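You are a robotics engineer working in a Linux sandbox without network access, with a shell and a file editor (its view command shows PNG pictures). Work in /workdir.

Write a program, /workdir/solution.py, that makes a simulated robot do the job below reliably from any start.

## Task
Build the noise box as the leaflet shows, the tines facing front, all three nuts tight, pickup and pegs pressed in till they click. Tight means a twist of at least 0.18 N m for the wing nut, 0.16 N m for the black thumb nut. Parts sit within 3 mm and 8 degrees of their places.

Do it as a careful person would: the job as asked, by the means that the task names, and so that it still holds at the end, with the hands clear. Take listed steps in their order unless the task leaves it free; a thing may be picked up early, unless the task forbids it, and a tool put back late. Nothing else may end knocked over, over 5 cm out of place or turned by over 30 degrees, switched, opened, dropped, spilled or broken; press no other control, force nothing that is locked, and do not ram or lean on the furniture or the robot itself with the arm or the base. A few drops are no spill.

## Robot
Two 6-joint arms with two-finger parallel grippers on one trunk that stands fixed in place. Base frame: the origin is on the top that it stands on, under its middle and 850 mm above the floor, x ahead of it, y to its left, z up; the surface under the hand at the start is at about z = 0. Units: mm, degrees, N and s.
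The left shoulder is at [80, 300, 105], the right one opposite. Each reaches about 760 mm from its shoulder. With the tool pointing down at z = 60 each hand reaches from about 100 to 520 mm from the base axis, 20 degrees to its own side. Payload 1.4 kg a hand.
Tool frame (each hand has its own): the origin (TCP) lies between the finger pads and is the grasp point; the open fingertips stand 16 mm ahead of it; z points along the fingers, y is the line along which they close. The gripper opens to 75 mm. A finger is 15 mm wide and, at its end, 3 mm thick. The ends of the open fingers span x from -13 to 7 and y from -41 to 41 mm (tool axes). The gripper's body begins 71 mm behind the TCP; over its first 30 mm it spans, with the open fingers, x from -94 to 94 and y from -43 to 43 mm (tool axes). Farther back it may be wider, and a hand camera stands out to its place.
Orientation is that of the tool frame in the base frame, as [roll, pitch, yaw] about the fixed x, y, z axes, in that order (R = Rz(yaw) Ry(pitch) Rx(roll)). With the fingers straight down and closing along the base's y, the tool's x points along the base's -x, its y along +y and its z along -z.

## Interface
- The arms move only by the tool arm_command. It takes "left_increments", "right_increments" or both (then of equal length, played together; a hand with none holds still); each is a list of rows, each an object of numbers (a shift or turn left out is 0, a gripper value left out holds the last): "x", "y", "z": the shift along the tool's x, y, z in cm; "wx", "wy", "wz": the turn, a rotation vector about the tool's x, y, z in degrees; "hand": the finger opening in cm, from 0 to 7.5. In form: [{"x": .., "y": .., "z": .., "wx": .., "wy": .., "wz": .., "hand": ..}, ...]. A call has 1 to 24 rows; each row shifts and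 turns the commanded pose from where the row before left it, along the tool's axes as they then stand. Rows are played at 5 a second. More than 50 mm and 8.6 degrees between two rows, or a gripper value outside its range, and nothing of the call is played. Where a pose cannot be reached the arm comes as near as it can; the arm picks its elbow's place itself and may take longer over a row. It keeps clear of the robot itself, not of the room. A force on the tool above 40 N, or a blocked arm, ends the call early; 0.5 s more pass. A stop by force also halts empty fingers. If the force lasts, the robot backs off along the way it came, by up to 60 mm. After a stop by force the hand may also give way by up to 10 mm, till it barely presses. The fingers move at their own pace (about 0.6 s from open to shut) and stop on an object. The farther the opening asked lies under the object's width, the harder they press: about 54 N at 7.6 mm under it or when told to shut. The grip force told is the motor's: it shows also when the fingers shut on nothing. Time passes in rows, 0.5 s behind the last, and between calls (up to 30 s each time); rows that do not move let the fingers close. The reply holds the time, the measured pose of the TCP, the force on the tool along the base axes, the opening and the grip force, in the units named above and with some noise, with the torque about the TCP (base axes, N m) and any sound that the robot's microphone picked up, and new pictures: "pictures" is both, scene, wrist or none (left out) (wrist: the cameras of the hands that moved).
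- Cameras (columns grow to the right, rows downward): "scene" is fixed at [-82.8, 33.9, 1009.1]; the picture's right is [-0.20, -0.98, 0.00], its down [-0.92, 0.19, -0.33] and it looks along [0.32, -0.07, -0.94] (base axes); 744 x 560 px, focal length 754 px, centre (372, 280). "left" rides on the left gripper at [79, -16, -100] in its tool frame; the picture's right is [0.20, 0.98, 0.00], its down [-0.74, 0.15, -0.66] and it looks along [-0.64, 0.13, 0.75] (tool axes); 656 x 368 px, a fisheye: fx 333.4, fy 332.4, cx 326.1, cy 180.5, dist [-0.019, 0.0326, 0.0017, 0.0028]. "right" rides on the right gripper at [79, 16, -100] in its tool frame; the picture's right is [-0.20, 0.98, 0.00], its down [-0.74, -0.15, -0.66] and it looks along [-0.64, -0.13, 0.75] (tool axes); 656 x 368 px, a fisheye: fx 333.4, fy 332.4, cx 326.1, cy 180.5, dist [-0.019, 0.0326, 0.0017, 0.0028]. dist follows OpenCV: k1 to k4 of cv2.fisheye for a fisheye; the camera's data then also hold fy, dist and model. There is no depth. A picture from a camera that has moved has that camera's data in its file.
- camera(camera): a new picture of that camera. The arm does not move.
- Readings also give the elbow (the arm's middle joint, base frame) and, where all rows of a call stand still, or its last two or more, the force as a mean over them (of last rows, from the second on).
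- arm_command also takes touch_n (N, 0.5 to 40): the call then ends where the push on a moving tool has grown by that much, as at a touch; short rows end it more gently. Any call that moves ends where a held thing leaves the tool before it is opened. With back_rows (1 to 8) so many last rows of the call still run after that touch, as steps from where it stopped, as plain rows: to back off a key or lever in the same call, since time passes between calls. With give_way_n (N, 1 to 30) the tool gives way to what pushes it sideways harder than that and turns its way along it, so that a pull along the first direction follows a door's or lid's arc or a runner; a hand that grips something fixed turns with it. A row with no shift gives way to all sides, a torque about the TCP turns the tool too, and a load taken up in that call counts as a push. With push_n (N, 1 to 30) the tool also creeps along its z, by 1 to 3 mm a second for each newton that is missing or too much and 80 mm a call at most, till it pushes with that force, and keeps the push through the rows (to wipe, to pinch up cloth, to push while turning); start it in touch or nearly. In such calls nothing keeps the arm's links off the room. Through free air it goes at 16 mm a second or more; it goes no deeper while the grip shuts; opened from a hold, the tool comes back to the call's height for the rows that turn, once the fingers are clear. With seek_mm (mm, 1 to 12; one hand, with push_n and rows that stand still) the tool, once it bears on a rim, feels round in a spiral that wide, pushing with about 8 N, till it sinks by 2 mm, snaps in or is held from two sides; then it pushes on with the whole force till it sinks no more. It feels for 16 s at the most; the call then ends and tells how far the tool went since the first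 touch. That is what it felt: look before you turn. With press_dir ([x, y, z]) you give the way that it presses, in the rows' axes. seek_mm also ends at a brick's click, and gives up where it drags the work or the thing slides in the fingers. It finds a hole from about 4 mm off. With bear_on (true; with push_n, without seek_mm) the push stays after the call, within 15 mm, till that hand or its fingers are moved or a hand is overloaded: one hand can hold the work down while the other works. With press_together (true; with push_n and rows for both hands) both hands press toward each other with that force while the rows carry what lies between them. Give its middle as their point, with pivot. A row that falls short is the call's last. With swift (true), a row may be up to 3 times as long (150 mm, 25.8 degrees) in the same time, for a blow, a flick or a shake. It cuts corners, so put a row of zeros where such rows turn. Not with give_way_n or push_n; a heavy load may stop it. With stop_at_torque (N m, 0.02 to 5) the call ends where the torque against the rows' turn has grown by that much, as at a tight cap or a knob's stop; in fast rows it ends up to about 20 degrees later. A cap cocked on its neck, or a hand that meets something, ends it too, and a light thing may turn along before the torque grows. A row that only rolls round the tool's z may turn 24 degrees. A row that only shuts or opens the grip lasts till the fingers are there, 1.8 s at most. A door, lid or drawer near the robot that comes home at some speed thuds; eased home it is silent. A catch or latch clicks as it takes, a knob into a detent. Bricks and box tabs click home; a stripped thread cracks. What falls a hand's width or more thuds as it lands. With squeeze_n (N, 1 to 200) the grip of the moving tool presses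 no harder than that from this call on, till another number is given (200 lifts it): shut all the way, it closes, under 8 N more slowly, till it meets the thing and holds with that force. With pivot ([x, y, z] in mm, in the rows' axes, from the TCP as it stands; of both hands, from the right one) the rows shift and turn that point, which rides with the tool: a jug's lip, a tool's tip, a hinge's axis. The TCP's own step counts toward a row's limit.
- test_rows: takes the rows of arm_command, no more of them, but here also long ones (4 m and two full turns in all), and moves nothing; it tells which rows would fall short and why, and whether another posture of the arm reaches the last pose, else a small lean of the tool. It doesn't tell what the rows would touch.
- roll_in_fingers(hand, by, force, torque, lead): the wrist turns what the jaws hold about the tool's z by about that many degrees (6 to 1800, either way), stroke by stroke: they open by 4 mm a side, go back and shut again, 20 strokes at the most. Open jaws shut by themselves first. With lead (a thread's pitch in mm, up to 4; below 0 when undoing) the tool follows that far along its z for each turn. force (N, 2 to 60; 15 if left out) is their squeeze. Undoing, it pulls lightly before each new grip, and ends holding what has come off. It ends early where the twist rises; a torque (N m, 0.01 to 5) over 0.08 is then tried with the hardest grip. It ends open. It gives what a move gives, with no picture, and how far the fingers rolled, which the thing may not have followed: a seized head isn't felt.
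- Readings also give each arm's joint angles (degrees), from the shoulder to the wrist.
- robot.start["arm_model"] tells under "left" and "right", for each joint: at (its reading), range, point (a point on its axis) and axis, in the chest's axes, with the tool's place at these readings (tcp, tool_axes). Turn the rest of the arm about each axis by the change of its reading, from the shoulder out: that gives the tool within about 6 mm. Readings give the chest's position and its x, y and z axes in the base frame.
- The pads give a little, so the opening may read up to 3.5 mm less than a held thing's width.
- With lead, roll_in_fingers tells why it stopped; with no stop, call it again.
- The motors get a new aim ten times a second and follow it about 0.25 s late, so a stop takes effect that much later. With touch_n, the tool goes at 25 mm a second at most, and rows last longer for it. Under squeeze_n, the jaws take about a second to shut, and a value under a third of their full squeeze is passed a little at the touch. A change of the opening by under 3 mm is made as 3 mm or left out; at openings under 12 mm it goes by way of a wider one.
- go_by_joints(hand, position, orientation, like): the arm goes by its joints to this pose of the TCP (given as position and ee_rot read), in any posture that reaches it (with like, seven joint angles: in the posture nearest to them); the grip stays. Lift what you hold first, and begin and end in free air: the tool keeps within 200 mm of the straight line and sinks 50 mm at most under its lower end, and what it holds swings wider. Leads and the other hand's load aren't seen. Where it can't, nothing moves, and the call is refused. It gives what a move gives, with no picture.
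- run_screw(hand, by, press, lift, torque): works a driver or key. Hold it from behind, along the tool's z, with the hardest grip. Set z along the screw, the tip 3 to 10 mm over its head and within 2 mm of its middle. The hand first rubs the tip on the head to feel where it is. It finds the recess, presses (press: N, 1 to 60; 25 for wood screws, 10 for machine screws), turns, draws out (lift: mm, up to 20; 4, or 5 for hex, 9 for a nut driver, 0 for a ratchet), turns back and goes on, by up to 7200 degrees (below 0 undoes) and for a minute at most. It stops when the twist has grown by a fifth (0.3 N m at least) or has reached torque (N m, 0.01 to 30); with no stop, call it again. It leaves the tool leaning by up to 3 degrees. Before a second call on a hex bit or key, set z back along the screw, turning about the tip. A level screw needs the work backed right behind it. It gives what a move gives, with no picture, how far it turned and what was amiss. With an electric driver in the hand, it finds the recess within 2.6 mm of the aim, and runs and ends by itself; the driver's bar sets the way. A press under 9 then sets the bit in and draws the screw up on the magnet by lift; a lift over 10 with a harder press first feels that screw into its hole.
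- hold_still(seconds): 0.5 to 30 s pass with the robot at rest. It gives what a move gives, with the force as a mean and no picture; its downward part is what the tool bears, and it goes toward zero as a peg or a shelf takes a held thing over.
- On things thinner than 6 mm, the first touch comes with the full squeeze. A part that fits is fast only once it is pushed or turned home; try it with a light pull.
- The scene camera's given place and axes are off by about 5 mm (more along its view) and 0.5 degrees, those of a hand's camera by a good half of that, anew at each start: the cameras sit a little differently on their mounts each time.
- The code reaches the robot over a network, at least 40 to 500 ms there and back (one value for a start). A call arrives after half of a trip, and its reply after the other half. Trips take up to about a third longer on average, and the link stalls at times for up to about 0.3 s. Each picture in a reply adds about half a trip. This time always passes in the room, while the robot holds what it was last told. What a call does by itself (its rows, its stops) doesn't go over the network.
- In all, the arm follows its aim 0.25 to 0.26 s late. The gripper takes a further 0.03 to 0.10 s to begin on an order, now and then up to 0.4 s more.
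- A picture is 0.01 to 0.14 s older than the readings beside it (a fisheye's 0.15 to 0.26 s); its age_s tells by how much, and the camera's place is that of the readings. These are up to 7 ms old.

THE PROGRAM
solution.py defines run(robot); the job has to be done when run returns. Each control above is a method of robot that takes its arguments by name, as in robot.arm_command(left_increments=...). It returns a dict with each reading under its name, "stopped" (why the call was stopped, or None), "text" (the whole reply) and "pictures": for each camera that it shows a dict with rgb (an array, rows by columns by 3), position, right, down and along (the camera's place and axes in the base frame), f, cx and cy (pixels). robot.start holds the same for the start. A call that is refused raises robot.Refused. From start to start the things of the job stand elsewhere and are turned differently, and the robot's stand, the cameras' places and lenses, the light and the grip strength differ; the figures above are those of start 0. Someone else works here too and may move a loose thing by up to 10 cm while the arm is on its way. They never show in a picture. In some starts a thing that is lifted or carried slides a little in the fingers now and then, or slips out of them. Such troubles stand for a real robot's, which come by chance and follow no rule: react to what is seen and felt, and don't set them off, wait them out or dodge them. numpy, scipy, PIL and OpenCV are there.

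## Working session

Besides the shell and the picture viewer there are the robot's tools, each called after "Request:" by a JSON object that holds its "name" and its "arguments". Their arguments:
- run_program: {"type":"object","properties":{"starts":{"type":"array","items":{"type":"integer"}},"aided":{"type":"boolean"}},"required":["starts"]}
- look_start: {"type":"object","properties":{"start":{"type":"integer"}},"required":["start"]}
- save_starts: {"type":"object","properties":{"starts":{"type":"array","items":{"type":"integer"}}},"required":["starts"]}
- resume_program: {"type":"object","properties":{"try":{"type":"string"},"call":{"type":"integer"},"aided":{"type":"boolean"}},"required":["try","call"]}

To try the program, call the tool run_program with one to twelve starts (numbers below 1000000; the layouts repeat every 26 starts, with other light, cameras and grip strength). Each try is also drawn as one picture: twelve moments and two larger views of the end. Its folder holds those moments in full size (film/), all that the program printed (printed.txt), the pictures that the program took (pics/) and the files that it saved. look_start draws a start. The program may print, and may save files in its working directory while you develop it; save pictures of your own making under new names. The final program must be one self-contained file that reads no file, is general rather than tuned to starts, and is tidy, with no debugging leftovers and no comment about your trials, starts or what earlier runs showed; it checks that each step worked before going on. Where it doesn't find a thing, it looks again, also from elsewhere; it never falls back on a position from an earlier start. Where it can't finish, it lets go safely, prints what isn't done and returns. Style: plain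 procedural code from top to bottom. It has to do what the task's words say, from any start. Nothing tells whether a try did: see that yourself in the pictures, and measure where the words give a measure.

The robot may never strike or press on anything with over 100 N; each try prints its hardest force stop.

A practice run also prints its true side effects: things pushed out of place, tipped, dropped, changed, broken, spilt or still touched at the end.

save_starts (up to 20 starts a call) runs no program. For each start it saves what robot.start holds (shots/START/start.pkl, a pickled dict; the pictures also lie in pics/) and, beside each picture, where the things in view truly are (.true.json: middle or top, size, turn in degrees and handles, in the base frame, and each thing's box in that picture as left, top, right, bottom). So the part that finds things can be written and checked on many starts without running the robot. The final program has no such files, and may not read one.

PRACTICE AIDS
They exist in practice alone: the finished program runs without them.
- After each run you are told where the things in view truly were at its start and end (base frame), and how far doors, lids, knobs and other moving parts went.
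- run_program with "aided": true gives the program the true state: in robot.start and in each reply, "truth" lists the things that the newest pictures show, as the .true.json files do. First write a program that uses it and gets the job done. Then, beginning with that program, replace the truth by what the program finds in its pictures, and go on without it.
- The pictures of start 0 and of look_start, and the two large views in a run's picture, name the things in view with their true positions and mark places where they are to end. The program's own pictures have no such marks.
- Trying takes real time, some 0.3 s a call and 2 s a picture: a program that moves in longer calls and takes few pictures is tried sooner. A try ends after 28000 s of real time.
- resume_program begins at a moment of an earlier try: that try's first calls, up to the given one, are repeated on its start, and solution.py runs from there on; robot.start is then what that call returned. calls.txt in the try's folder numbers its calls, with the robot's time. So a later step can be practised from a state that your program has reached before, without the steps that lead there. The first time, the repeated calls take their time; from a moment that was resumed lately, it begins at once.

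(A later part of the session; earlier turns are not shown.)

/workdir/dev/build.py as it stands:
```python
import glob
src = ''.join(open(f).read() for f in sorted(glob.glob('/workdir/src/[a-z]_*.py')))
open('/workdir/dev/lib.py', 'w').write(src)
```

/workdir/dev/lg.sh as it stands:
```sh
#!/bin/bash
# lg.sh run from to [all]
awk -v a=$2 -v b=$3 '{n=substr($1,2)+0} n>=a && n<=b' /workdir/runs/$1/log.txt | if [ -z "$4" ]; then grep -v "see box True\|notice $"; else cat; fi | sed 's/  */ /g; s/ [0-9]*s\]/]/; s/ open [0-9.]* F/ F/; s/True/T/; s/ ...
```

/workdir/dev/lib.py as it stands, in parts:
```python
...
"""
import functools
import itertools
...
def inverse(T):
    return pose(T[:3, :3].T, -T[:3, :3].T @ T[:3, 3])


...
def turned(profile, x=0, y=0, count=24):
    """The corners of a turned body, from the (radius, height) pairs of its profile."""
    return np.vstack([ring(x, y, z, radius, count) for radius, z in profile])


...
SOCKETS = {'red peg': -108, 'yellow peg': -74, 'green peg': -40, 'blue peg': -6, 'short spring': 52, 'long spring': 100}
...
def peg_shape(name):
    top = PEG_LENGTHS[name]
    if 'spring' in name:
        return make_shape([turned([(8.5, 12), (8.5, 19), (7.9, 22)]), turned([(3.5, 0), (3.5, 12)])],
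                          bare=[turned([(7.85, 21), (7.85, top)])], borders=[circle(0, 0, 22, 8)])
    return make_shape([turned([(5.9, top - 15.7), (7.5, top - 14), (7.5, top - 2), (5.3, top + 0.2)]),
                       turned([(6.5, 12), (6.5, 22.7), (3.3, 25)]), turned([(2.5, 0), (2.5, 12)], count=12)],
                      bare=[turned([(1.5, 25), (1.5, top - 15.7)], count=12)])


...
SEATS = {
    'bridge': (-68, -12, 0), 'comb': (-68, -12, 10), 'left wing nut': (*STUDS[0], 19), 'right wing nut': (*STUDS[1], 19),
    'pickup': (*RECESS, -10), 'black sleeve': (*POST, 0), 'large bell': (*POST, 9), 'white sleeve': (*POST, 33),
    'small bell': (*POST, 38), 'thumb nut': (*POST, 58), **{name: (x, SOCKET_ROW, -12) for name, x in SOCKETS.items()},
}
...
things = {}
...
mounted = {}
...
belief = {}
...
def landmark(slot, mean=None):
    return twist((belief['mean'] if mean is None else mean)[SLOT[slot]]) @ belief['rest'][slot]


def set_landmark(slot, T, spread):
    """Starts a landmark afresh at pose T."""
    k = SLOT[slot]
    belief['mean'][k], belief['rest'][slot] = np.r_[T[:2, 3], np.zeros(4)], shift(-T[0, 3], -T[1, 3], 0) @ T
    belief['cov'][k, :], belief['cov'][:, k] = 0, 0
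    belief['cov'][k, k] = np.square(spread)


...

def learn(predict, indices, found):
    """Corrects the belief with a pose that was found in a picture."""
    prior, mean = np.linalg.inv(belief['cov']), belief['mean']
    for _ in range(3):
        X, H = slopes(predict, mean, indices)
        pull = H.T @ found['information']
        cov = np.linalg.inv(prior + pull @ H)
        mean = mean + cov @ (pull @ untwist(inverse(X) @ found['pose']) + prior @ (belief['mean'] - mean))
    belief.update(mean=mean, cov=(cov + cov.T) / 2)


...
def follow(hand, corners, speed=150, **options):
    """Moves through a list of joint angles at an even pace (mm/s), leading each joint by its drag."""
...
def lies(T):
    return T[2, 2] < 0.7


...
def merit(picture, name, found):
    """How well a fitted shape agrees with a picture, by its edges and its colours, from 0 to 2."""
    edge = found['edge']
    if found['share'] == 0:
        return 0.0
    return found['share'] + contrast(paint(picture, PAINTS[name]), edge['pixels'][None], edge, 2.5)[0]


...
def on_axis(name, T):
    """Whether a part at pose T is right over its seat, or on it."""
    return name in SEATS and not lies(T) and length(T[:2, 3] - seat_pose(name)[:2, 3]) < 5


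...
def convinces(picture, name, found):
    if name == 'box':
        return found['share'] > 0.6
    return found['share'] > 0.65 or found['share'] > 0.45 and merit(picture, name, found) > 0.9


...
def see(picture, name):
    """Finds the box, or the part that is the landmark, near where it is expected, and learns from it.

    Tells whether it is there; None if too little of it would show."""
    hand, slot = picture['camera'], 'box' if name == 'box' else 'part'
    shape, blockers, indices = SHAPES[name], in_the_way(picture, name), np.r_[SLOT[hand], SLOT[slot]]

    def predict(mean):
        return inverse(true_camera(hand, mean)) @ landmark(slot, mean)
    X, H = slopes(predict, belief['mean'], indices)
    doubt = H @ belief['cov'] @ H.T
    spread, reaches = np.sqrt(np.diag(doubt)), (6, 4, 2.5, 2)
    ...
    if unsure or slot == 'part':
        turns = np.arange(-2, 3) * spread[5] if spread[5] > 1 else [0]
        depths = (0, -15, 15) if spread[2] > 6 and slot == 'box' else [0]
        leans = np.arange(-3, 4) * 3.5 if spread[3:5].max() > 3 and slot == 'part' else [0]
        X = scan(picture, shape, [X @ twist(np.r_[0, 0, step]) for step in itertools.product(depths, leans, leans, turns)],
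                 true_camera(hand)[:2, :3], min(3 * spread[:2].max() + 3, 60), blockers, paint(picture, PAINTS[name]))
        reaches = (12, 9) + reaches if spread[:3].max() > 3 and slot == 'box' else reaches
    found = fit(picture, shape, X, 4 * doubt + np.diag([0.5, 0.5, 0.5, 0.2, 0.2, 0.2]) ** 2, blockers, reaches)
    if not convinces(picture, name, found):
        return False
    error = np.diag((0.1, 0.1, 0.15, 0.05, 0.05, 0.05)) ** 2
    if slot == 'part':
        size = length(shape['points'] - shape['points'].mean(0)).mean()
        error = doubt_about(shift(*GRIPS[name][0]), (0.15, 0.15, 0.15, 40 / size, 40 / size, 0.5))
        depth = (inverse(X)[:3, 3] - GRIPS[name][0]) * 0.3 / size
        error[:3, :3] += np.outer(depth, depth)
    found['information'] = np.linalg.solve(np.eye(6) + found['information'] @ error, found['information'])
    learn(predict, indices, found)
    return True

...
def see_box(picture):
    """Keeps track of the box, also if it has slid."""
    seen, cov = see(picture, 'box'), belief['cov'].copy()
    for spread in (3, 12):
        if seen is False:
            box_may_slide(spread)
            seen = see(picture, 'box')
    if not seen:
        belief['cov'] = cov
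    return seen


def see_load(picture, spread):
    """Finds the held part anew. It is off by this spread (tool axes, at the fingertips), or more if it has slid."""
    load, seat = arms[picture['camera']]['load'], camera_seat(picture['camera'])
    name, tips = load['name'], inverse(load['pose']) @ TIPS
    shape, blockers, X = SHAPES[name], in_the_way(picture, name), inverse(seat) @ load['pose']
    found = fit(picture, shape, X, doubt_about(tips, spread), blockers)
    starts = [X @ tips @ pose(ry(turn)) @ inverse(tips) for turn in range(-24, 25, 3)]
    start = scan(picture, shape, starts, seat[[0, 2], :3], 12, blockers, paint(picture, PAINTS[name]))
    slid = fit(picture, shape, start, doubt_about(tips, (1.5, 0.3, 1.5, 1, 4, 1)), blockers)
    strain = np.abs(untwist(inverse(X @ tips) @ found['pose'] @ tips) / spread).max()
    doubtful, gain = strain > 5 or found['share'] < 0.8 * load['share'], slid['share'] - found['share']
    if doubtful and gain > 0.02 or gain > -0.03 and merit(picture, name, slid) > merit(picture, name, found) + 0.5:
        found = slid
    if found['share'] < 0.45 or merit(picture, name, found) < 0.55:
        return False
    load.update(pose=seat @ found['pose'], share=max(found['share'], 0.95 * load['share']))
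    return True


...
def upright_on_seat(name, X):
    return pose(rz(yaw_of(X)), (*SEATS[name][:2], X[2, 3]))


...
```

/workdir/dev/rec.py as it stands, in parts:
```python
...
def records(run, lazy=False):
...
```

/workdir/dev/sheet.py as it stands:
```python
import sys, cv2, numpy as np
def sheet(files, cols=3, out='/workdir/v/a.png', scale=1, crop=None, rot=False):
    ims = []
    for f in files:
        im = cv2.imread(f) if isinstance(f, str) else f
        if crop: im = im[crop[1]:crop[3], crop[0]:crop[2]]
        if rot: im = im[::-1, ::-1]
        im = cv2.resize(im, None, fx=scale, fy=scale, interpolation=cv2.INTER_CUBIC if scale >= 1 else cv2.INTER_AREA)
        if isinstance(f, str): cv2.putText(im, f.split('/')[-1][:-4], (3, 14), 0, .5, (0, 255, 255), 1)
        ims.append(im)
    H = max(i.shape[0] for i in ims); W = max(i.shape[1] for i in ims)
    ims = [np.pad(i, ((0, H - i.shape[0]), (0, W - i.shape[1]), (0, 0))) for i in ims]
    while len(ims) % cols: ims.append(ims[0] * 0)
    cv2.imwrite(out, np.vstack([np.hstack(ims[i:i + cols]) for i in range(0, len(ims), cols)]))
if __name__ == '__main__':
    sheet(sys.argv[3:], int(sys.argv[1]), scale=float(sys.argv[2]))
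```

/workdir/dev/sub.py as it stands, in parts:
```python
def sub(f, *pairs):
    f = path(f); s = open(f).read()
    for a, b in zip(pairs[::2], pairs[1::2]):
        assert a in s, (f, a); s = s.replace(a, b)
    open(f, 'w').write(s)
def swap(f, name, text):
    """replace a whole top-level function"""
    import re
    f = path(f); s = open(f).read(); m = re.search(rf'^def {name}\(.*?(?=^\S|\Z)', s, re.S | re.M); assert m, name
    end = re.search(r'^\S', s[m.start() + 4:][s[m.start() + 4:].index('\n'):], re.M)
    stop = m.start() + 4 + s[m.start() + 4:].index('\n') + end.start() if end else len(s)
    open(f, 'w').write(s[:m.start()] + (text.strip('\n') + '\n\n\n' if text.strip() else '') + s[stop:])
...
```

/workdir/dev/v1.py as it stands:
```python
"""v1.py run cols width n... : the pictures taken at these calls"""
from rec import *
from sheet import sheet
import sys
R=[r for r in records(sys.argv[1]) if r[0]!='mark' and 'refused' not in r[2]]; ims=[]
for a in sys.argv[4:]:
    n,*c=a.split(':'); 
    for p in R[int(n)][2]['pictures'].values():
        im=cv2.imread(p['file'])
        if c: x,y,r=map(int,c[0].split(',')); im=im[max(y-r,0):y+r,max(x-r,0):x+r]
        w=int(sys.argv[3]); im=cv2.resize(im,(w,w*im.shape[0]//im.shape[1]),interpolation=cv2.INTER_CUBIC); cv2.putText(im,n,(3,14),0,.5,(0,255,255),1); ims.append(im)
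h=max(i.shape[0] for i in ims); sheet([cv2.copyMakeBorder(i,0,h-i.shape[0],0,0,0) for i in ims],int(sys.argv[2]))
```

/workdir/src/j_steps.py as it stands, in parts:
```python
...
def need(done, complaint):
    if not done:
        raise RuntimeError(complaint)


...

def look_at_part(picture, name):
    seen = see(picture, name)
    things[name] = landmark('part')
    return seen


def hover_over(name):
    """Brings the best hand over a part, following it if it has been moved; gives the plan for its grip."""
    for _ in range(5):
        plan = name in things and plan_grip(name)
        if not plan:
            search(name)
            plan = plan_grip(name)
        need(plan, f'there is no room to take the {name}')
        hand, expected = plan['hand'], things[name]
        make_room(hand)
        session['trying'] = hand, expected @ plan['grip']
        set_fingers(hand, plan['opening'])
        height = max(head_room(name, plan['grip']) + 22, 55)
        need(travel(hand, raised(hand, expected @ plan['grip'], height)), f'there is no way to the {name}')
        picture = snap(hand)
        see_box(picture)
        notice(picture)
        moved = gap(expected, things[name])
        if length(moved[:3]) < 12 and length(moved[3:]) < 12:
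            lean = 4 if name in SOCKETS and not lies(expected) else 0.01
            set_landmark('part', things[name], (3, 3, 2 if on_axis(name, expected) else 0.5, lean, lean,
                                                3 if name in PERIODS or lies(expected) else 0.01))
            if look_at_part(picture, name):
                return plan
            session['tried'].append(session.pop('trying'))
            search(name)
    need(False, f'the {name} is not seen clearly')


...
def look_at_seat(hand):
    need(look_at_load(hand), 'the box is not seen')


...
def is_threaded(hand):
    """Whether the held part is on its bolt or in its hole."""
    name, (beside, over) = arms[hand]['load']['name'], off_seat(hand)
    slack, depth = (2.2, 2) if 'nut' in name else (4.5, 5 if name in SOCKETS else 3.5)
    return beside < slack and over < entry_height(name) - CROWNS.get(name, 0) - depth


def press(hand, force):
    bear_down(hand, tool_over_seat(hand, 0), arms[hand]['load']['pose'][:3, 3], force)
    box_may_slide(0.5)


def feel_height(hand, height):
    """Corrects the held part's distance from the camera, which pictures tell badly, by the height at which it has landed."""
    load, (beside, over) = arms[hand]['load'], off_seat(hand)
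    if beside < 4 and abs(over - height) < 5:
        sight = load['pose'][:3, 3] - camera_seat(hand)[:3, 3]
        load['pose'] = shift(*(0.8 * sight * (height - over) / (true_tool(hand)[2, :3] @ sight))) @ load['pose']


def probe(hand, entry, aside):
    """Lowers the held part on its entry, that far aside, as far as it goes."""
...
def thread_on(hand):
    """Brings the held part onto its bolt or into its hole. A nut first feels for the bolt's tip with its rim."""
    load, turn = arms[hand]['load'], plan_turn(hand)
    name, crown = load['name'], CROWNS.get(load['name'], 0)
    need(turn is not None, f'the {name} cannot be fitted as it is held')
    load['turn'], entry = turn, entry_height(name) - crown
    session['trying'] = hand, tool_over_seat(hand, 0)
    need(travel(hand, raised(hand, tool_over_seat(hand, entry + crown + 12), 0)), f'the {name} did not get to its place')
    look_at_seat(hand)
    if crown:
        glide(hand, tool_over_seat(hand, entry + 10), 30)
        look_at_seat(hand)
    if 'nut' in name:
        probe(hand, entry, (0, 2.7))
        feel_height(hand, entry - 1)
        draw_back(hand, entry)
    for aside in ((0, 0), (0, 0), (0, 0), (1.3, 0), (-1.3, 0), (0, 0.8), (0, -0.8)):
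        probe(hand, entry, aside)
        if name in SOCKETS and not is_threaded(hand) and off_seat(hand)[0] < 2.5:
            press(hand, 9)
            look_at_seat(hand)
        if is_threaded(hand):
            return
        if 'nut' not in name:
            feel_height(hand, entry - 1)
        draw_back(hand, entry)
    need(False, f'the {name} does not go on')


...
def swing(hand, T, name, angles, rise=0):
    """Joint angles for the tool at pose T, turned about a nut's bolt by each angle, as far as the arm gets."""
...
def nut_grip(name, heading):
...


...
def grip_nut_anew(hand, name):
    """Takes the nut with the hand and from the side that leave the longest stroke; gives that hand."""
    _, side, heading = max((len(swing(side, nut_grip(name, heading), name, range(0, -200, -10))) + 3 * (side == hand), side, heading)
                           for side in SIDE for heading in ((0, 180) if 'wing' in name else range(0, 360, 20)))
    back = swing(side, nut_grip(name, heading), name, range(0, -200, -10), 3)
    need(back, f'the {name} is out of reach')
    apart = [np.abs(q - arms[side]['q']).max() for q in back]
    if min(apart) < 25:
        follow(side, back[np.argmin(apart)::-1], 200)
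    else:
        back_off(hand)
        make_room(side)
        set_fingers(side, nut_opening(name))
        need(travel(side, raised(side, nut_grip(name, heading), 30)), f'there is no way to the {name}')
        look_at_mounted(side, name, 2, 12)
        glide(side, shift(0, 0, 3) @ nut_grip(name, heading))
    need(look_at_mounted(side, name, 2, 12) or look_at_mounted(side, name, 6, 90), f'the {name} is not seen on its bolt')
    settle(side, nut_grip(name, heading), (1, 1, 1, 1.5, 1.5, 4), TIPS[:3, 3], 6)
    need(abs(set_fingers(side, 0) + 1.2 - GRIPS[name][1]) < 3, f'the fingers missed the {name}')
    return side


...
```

```bash
cd /workdir; bash dev/lg.sh 028_start16 236 257 all | tail -22; sed -n 247,258p runs/028_start16/calls.txt | cut -c1-200; echo; bash dev/lg.sh 028_start67 893 915 all; sed -n 902,904p runs/028_start67/calls.txt | cut -c1-250; cd dev;  python3 show.py 028_start40 4 400 468w 475 492 499 505w 507
```

```text
[239] see box T 0.92/1.70 442 [-1.1 1.9 -0.5 0.3 0.1 0.1]
[239] mounted left wing nut T 0.77/1.41 86 z 0.4 yaw 103
[244] settle T 5 [-0.1 0.3 0.9 0.8 0.6 -0.9]
[247] turned left 179 False 2 Tz 0.04 box [283.0 10.6 0 0 0 0]
[251] see box T 0.94/1.65 425 [0.8 1.7 0.1 0.3 -0.2 0.2]
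[251] mounted left wing nut T 0.45/0.95 19 z 0 yaw -84
[257] settle False 6 [26.8 -18.3 0.3 -3.7 -5.2 0.8]
247 597.1 s arm_command
248 599.4 s arm_command
249 604.3 s arm_command
250 609.1 s arm_command
251 609.1 s camera
252 612.4 s arm_command
253 615.3 s arm_command
254 618.0 s arm_command
255 620.6 s arm_command
256 623.2 s arm_command
257 625.8 s arm_command
258 627.4 s arm_command

[894] see box T 0.88/1.83 235 [0 -0.7 0 0.1 0 -0.2]
[894] mounted yellow peg T 0.89/1.81 73 z 0.6 yaw 29
[894] STATE 894 before green peg
[894] PLAN green peg ('left', 'tilt 16')
[897] travel left T [98.8 125.7 152.0]
[898] see box T 0.86/1.40 284 [-0.9 1.5 -0.4 0.2 0 0.3]
[898] notice leaflet [521.5 12.2 0] moved 8
[898] see green peg T 0.84/1.79 64 [-0.8 0.9 0.3 0.8 1.0 0]
[900] see box T 0.86/1.43 228 [-0.1 0.8 -0.7 0.5 0.3 0]
[900] see green peg T 0.78/1.65 84 [1.6 -1.0 -0.2 -1.2 -0.8 0]
[901] settle T 1 [0.3 -0.7 0.1 -0.2 0.1 -0.1]
[903] glide False [-0.3 -0.4 -6.2 -0.2 0.1 -0.1]
[903] TROUBLE the way to the green peg is blocked
[906] travel left T [287.1 296.5 347.9]
[907] PLAN green peg ('left', 'tilt 16')
[910] travel left T [114.4 138.5 149.7]
[911] see box T 0.80/1.30 184 [-1.6 2.8 1.2 0.5 0.2 0.1]
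[911] notice 
[911] see green peg T 0.96/1.92 46 [-0.3 3.4 0.8 2.0 0.1 -0.3]
[913] see box T 0.86/1.21 255 [0.5 -1.0 0.1 0.2 0.3 -0.2]
[913] see green peg T 0.76/1.48 58 [-0.8 0.7 0.3 0.3 0.7 0.1]
[913] settle T 0 [-2.0 0.1 -0.3 0.4 0.2 0]
[914] glide T [-0.9 -0.4 -1.1 0.2 -0.1 -0.4]
[915] see box T 0.84/1.25 251 [0 1.7 0.3 0.4 0 0.1]
[915] see green peg T 0.55/1.05 53 [0 -0.5 -0.1 0 0 0]
902 2057.3 s arm_command
903 2058.2 s go_by_joints
904 2059.1 s go_by_joints
no fit at 505
no fit at 507
```

View /workdir/v/a.png

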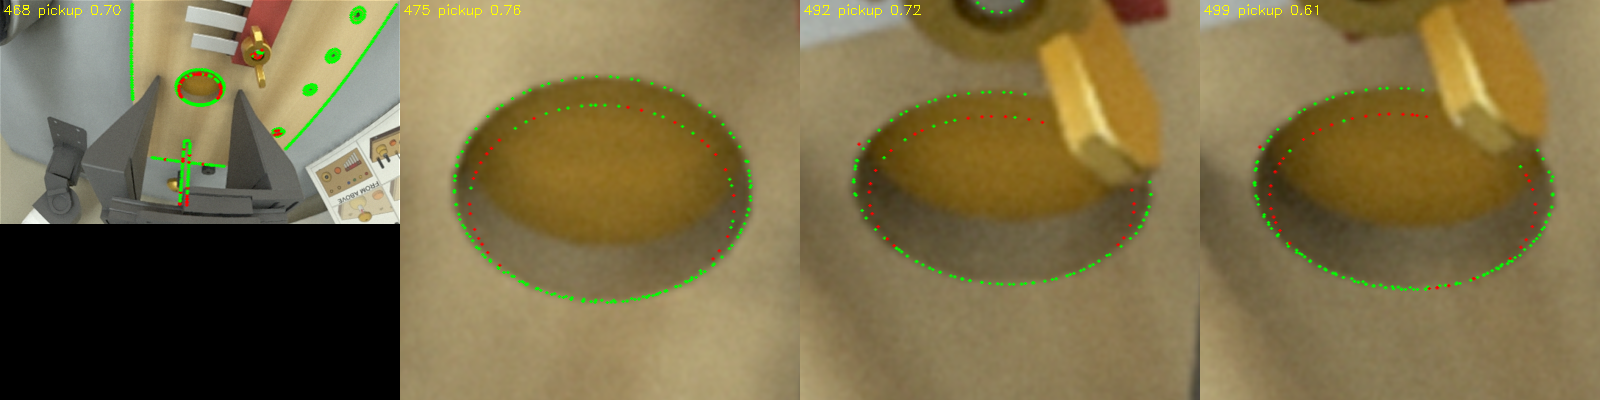

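```bash
cd /workdir/dev; cat rec.py | head -30; python3 - <<'E'
import pickle, numpy as np
def load(p):
    f = open(p, 'rb'); out = []
    while True:
        try: out.append(pickle.load(f))
        except EOFError: return out
R = load('/workdir/runs/028_start16/rec.pkl')
print(len(R), type(R[5]), R[5].keys() if isinstance(R[5], dict) else [type(x) for x in R[5]])
E
python3 v1.py 028_start16 2 656 239 251
```

```text
import pickle, glob, cv2, numpy as np, time
class Rec:
    """records every call; notes added with .mark()"""
    def __init__(s, robot):
        s.robot = robot; s.start = robot.start; s.Refused = robot.Refused; s.f = open('rec.pkl', 'wb'); s.n = 0; s.put('start', {}, robot.start)
    def put(s, name, kw, r):
        d = {k: v for k, v in r.items() if k != 'pictures'}
        d['pictures'] = {c: {k: v for k, v in p.items() if k != 'rgb'} for c, p in (r.get('pictures') or {}).items()}
        pickle.dump((name, kw, d), s.f); s.f.flush()
    def mark(s, tag, **kw): pickle.dump(('mark', dict(kw, tag=tag), {'pictures': {}}), s.f); s.f.flush()
    def __getattr__(s, name):
        def call(**kw):
            try: r = getattr(s.robot, name)(**kw)
            except s.Refused as e:
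                print('REFUSED', name, e); pickle.dump((name, kw, {'refused': str(e), 'pictures': {}}), s.f); s.f.flush(); raise
            s.n += 1; s.put(name, kw, r)
            if (r.get('stopped') and 'torque grew' not in r['stopped']) or 'out of reach' in r.get('text', ''): print('  !! call', s.n, name, r.get('stopped'), [l for l in r['text'].split('\n') if 'reach' in l][:1])
            return r
        return call
def records(run, lazy=False):
    run = min(glob.glob(f'/workdir/runs/{run}*'), key=len); out = []; f = open(run + '/rec.pkl', 'rb')
    files = {c: sorted(glob.glob(f'{run}/pics/*_{c}.png'), key=lambda x: int(x.split('/')[-1].split('_')[0])) for c in ('left', 'right', 'scene')}
    while True:
        try: name, kw, d = pickle.load(f)
        except Exception: break
        for c, p in d['pictures'].items(): p['file'] = files[c].pop(0) if files[c] else None
        out.append((name, kw, d))
    return out
def full(d):
    d = dict(d); d['pictures'] = {c: dict(p, rgb=cv2.imread(p['file'])[:, :, ::-1].copy()) for c, p in d['pictures'].items()}
988 <class 'tuple'> [<class 'str'>, <class 'dict'>, <class 'dict'>]
```

View /workdir/v/a.png

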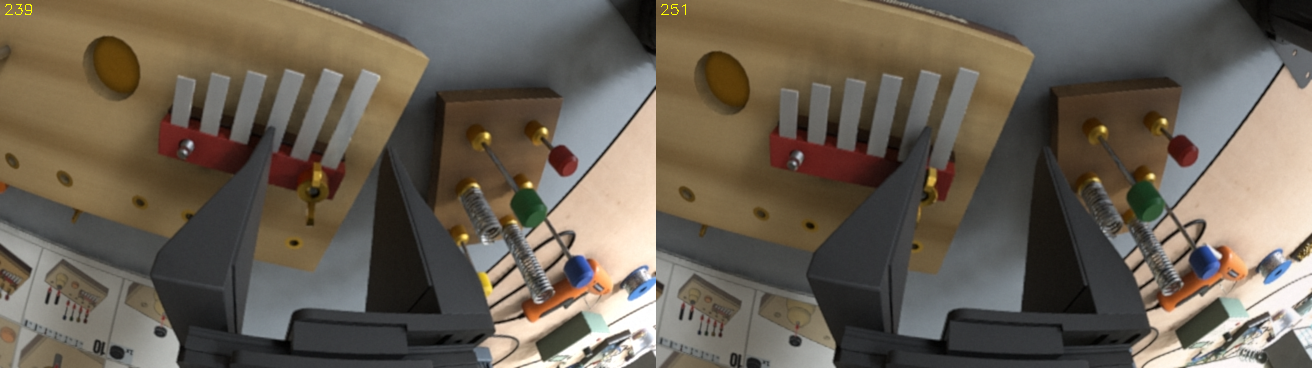

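```bash
cd /workdir/dev; python3 - <<'E'
from rec import records
import numpy as np
R = records('028_start16')
for n in list(range(235, 240)) + list(range(244, 259)):
    name, kw, d = R[n]
    if 'left_position' in d: print(n, name, len(kw.get('left_increments', [])), d['left_position'], d['left_ee_rot'], 'F', d['left_wrist_force'], 'T', d['left_wrist_torque'], d['left_opening'], np.round(d['left_joint angles']).astype(int).tolist())
E
grep -n "turned\|mounted left\|settle" ../runs/028_start16/log.txt | awk -F'[][]' '{n=$2+0} n>120 && n<290' | cut -c1-110 | tail -42
```

```text
235 arm_command 22 [270.0, 99.0, 81.2] [177.7, -1.1, 19.4] F [-2.2, 1.4, 6.6] T [0.0, 0.0, 0.04] 12.2 [52, -1, 0, 116, 63, 90, -108]
236 arm_command 3 [267.2, 105.4, 82.4] [179.3, -1.4, 19.5] F [0.1, -0.3, 1.5] T [0.01, 0.0, 0.02] 48.1 [52, -1, 0, 116, 64, 91, -108]
237 arm_command 21 [269.8, 98.2, 78.0] [179.2, 2.3, 113.7] F [-2.6, 1.0, -0.5] T [-0.02, 0.01, -0.01] 48.4 [47, 12, 0, 102, 64, 90, -20]
238 arm_command 21 [255.1, 101.0, 78.4] [-179.5, -1.5, -164.6] F [-1.9, -0.8, 2.5] T [-0.05, -0.01, -0.08] 48.1 [37, 8, 0, 107, 66, 88, 53]
244 arm_command 6 [274.5, 102.1, 79.5] [-177.2, 2.1, -159.9] F [1.3, 0.4, 0.8] T [0.0, 0.02, -0.03] 48.4 [36, 7, 0, 107, 62, 90, 56]
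245 arm_command 3 [274.4, 101.3, 79.3] [-177.0, 2.0, -159.9] F [2.1, -0.4, 2.8] T [0.21, 0.18, -0.03] 12.2 [36, 7, 0, 107, 62, 90, 56]
246 arm_command 21 [270.0, 96.2, 79.3] [178.4, 3.2, 98.3] F [0.9, -2.7, 8.1] T [-0.11, 0.06, 0.12] 12.2 [49, 10, 0, 104, 63, 90, -33]
247 arm_command 21 [268.6, 98.9, 81.2] [177.3, -1.3, 20.4] F [-3.0, 0.3, 6.6] T [0.09, 0.1, 0.04] 12.2 [52, -1, 0, 116, 62, 90, -107]
248 arm_command 3 [270.0, 95.3, 82.9] [176.3, -1.4, 20.3] F [-0.7, -0.8, 0.3] T [-0.02, 0.01, 0.02] 48.4 [53, -2, 0, 116, 61, 90, -107]
249 arm_command 21 [267.7, 108.8, 77.5] [178.7, 0.2, 113.9] F [-2.4, 4.1, 0.4] T [-0.01, 0.05, -0.1] 48.1 [46, 11, 0, 103, 65, 91, -20]
250 arm_command 21 [246.0, 118.7, 77.6] [176.3, -2.1, -164.4] F [-4.3, 1.6, 3.5] T [0.07, -0.07, -0.33] 48.1 [37, 8, 0, 108, 69, 91, 52]
252 arm_command 11 [247.6, 119.4, 77.1] [176.7, -2.5, -168.3] F [-3.5, 1.3, 1.1] T [-0.02, -0.02, -0.05] 48.1 [37, 8, 0, 107, 69, 90, 48]
253 arm_command 11 [248.1, 119.0, 77.4] [176.8, -2.4, -168.2] F [-3.0, 2.0, 3.7] T [0.0, -0.1, -0.13] 48.1 [37, 8, 0, 107, 68, 90, 49]
254 arm_command 10 [248.4, 118.9, 77.7] [176.8, -2.4, -168.1] F [-3.3, 2.1, 3.8] T [-0.02, -0.07, -0.12] 48.1 [37, 8, 0, 107, 68, 90, 49]
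255 arm_command 10 [248.4, 118.8, 78.0] [176.9, -2.4, -168.1] F [-2.1, 1.5, 3.6] T [-0.02, -0.04, -0.13] 48.1 [37, 8, 0, 107, 68, 90, 49]
256 arm_command 10 [248.6, 118.9, 77.9] [176.9, -2.4, -168.1] F [-2.8, 2.0, 3.7] T [0.0, -0.06, -0.13] 48.1 [37, 8, 0, 107, 68, 90, 49]
257 arm_command 10 [248.9, 118.9, 78.0] [177.0, -2.4, -168.1] F [-4.0, 2.2, 3.0] T [0.02, -0.08, -0.12] 47.8 [37, 8, 0, 107, 68, 90, 48]
258 arm_command 3 [254.6, 99.7, 77.9] [-177.9, -2.3, -168.2] F [-3.5, -0.9, 0.9] T [0.04, 0.01, -0.03] 2.6 [37, 8, 0, 107, 65, 87, 49]
154:[144 275s]  settle True 1 [0.5 -0.7 0.4 0.2 -0.2 0.1]
155:[147 287s]  turned left 131 False 2 Tz 0.05 box [281.8 10.3 0.0 -0.0 0.0 0.2]
157:[151 298s]   mounted left wing nut True 0.71/1.27 85 z 5.6 yaw 105
158:[152 301s]  settle True 1 [0.3 -0.4 0.1 -0.1 0.0 -0.3]
159:[155 312s]  turned left 179 False 2 Tz 0.03 box [281.8 9.2 0.0 -0.0 0.0 0.0]
161:[159 323s]   mounted left wing nut True 0.65/1.28 75 z 5.0 yaw -75
162:[159 323s]  settle True 0 [0.0 -0.8 0.5 -0.8 0.0 -0.1]
163:[162 336s]  turned left 179 False 2 Tz -0.03 box [281.6 8.9 0.0 -0.0 0.0 -0.0]
165:[166 347s]   mounted left wing nut True 0.62/1.17 73 z 4.6 yaw 105
166:[167 349s]  settle True 1 [0.5 0.8 -0.0 -0.3 0.0 0.0]
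167:[170 361s]  turned left 179 False 2 Tz 0.05 box [281.8 9.3 0.0 -0.0 0.0 -0.0]
169:[174 373s]   mounted left wing nut True 0.68/1.33 78 z 4.1 yaw -75
170:[174 373s]  settle True 0 [0.1 -0.4 0.6 -0.6 -0.0 -0.5]
171:[177 387s]  turned left 179 False 2 Tz 0.04 box [281.7 9.2 0.0 -0.0 0.0 -0.0]
173:[181 399s]   mounted left wing nut True 0.73/1.34 88 z 3.6 yaw 106
174:[183 402s]  settle True 2 [0.1 -0.1 0.9 -0.4 -0.0 0.2]
175:[186 416s]  turned left 179 False 2 Tz 0.03 box [281.7 9.3 0.0 -0.0 0.0 -0.0]
177:[190 428s]   mounted left wing nut True 0.69/1.31 81 z 3.2 yaw -74
178:[192 432s]  settle True 2 [-0.4 -0.0 0.3 0.0 0.3 1.9]
179:[195 444s]  turned left 179 False 2 Tz 0.01 box [281.3 9.2 0.0 -0.0 0.0 -0.1]
181:[199 456s]   mounted left wing nut True 0.65/1.24 80 z 2.6 yaw 104
182:[202 461s]  settle True 3 [-0.7 0.7 0.2 0.8 0.5 -0.3]
183:[205 474s]  turned left 179 False 2 Tz 0.0 box [281.6 9.4 0.0 -0.0 0.0 -0.1]
185:[209 485s]   mounted left wing nut True 0.69/1.34 80 z 2.0 yaw -76
186:[212 491s]  settle True 3 [-0.3 0.1 0.4 0.6 0.3 -0.8]
187:[215 503s]  turned left 179 False 2 Tz 0.05 box [282.2 9.5 0.0 -0.0 0.0 -0.0]
189:[219 514s]   mounted left wing nut True 0.65/1.25 76 z 1.4 yaw 106
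190:[221 518s]  settle True 2 [-0.3 -0.4 0.3 0.3 0.4 -0.1]
191:[224 530s]  turned left 179 False 2 Tz 0.04 box [282.3 9.8 0.0 -0.0 0.0 -0.1]
193:[228 542s]   mounted left wing nut True 0.59/1.23 68 z 0.9 yaw -74
194:[232 549s]  settle True 4 [1.0 -0.5 1.0 0.3 0.9 -2.5]
195:[235 562s]  turned left 185 False 2 Tz 0.04 box [282.3 9.9 0.0 -0.0 0.0 -0.0]
197:[239 573s]   mounted left wing nut True 0.77/1.41 86 z 0.4 yaw 103
198:[244 584s]  settle True 5 [-0.1 0.3 0.9 0.8 0.6 -0.9]
199:[247 597s]  turned left 179 False 2 Tz 0.04 box [283.0 10.6 0.0 -0.0 0.0 -0.0]
201:[251 609s]   mounted left wing nut True 0.45/0.95 19 z 0.0 yaw -84
202:[257 626s]  settle False 6 [26.8 -18.3 0.3 -3.7 -5.2 0.8]
207:[267 644s]   mounted left wing nut True 0.60/1.37 47 z 2.1 yaw -86
209:[269 650s]   mounted left wing nut True 0.62/1.29 69 z 0.5 yaw -86
210:[273 658s]  settle True 4 [1.0 -0.4 0.0 -0.7 -0.9 0.9]
212:[284 673s]  turned left 75 True 10 Tz 0.5 box [282.4 10.4 0.0 -0.0 0.0 -0.4]
214:[287 677s]   mounted left wing nut True 0.61/1.34 56 z 0.9 yaw -142
```

```bash
cd /workdir/dev; cat sub.py; cat > /tmp/e.py <<'E'
from sub import *
sub('c_parts', "turned([(8.5, 12), (8.5, 19), (7.9, 22)])", "turned([(8.5, 12), (8.5, 19), (7.6, 22.5)])")
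sub('i_seeing', """    Tells whether it is there; None if too little of it would show.""", """    Gives the share of its edges that were found: 0 if it is not there, None if too little of it would show.""",
    """    if not convinces(picture, name, found):
        return False
    error""", """    if not convinces(picture, name, found):
        return 0
    error""",
    """    learn(predict, indices, found)
    return True""", """    learn(predict, indices, found)
    return found['share']""",
    "if seen is False:", "if seen == 0:",
    """    doubtful, gain = strain > 5 or found['share'] < 0.8 * load['share'], slid['share'] - found['share']
    if doubtful and gain > 0.02 or gain > -0.03 and merit(picture, name, slid) > merit(picture, name, found) + 0.5:
        found = slid
    if found['share'] < 0.45 or merit(picture, name, found) < 0.55:""",
    """    doubtful, gain = strain > 5 or found['share'] < 0.8 * load['share'], slid['share'] - found['share']
    if (doubtful and gain > 0.02 or name in SOCKETS and gain > 0.12
            or gain > -0.03 and merit(picture, name, slid) > merit(picture, name, found) + 0.5):
        found = slid
    if found['share'] < 0.45 or merit(picture, name, found) < 0.5:""",
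    """    if not convinces(picture, name, found):
        return False
    mounted[name] = upright_on_seat(name, inverse(box) @ found['pose'])
    return True""", """    X = upright_on_seat(name, inverse(box) @ found['pose'])
    if not convinces(picture, name, found) or X[2, 3] < SEATS[name][2] - 4:
        return False
    mounted[name] = X
    return True""")
swap('j_steps', 'look_at_part', '''def look_at_part(picture, name):
    """Measures the part that is the landmark. A peg that fits badly as it is believed to stand may lean in its hole."""
    before = copy.deepcopy(belief)
    seen = see(picture, name) or 0
    if name in SOCKETS and seen < 0.75:
        upright = dict(belief)
        belief.update(before)
        set_landmark('part', landmark('part'), (6, 6, 0.5, 4, 4, 0.01))
        leaning = see(picture, name) or 0
        if leaning < seen + 0.15:
            belief.update(upright)
        seen = max(seen, leaning)
    things[name] = landmark('part')
    return seen
''')
sub('a_geometry', "import functools", "import copy\nimport functools")
sub('j_steps', """            lean = 4 if name in SOCKETS and not lies(expected) else 0.01
            set_landmark('part', things[name], (3, 3, 2 if on_axis(name, expected) else 0.5, lean, lean,
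""", """            set_landmark('part', things[name], (3, 3, 2 if on_axis(name, expected) else 0.5, 0.01, 0.01,
""",
    "return beside < slack and over <", "return beside < slack and -5 < over <",
    "if beside < 4 and abs", "if beside < 6 and abs",
    "probe(hand, entry, (0, 2.7))", "probe(hand, entry, (0, 4.3))",
    """            press(hand, force)
            look_at_seat(hand)
    need(session""", """            need(is_threaded(hand), f'the {load["name"]} has left its hole')
            press(hand, force)
            look_at_seat(hand)
    need(session""",
    "range(0, -200, -10), 3)\n", "range(0, -200, -10), 8)\n",
    "follow(side, back[np.argmin(apart)::-1], 200)", "follow(side, back[np.argmin(apart)::-1] + swing(side, nut_grip(name, heading), name, [0], 2), 200)")
E
PYTHONPATH=. python3 /tmp/e.py && python3 build.py; grep -n "set_landmark('part'" -B3 -A3 ../src/j_steps.py | tail -12
```

```text
def sub(f, *pairs):
    f = path(f); s = open(f).read()
    for a, b in zip(pairs[::2], pairs[1::2]):
        assert a in s, (f, a); s = s.replace(a, b)
    open(f, 'w').write(s)
def swap(f, name, text):
    """replace a whole top-level function"""
    import re
    f = path(f); s = open(f).read(); m = re.search(rf'^def {name}\(.*?(?=^\S|\Z)', s, re.S | re.M); assert m, name
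    end = re.search(r'^\S', s[m.start() + 4:][s[m.start() + 4:].index('\n'):], re.M)
    stop = m.start() + 4 + s[m.start() + 4:].index('\n') + end.start() if end else len(s)
    open(f, 'w').write(s[:m.start()] + (text.strip('\n') + '\n\n\n' if text.strip() else '') + s[stop:])
def path(f): return f if "." in f else f"/workdir/src/{f}.py"
115:        set_landmark('part', landmark('part'), (6, 6, 0.5, 4, 4, 0.01))
116-        leaning = see(picture, name) or 0
117-        if leaning < seen + 0.15:
118-            belief.update(upright)
--
140-        notice(picture)
141-        moved = gap(expected, things[name])
142-        if length(moved[:3]) < 12 and length(moved[3:]) < 12:
143:            set_landmark('part', things[name], (3, 3, 2 if on_axis(name, expected) else 0.5, 0.01, 0.01,
144-                                                3 if name in PERIODS or lies(expected) else 0.01))
145-            if look_at_part(picture, name):
146-                return plan
```

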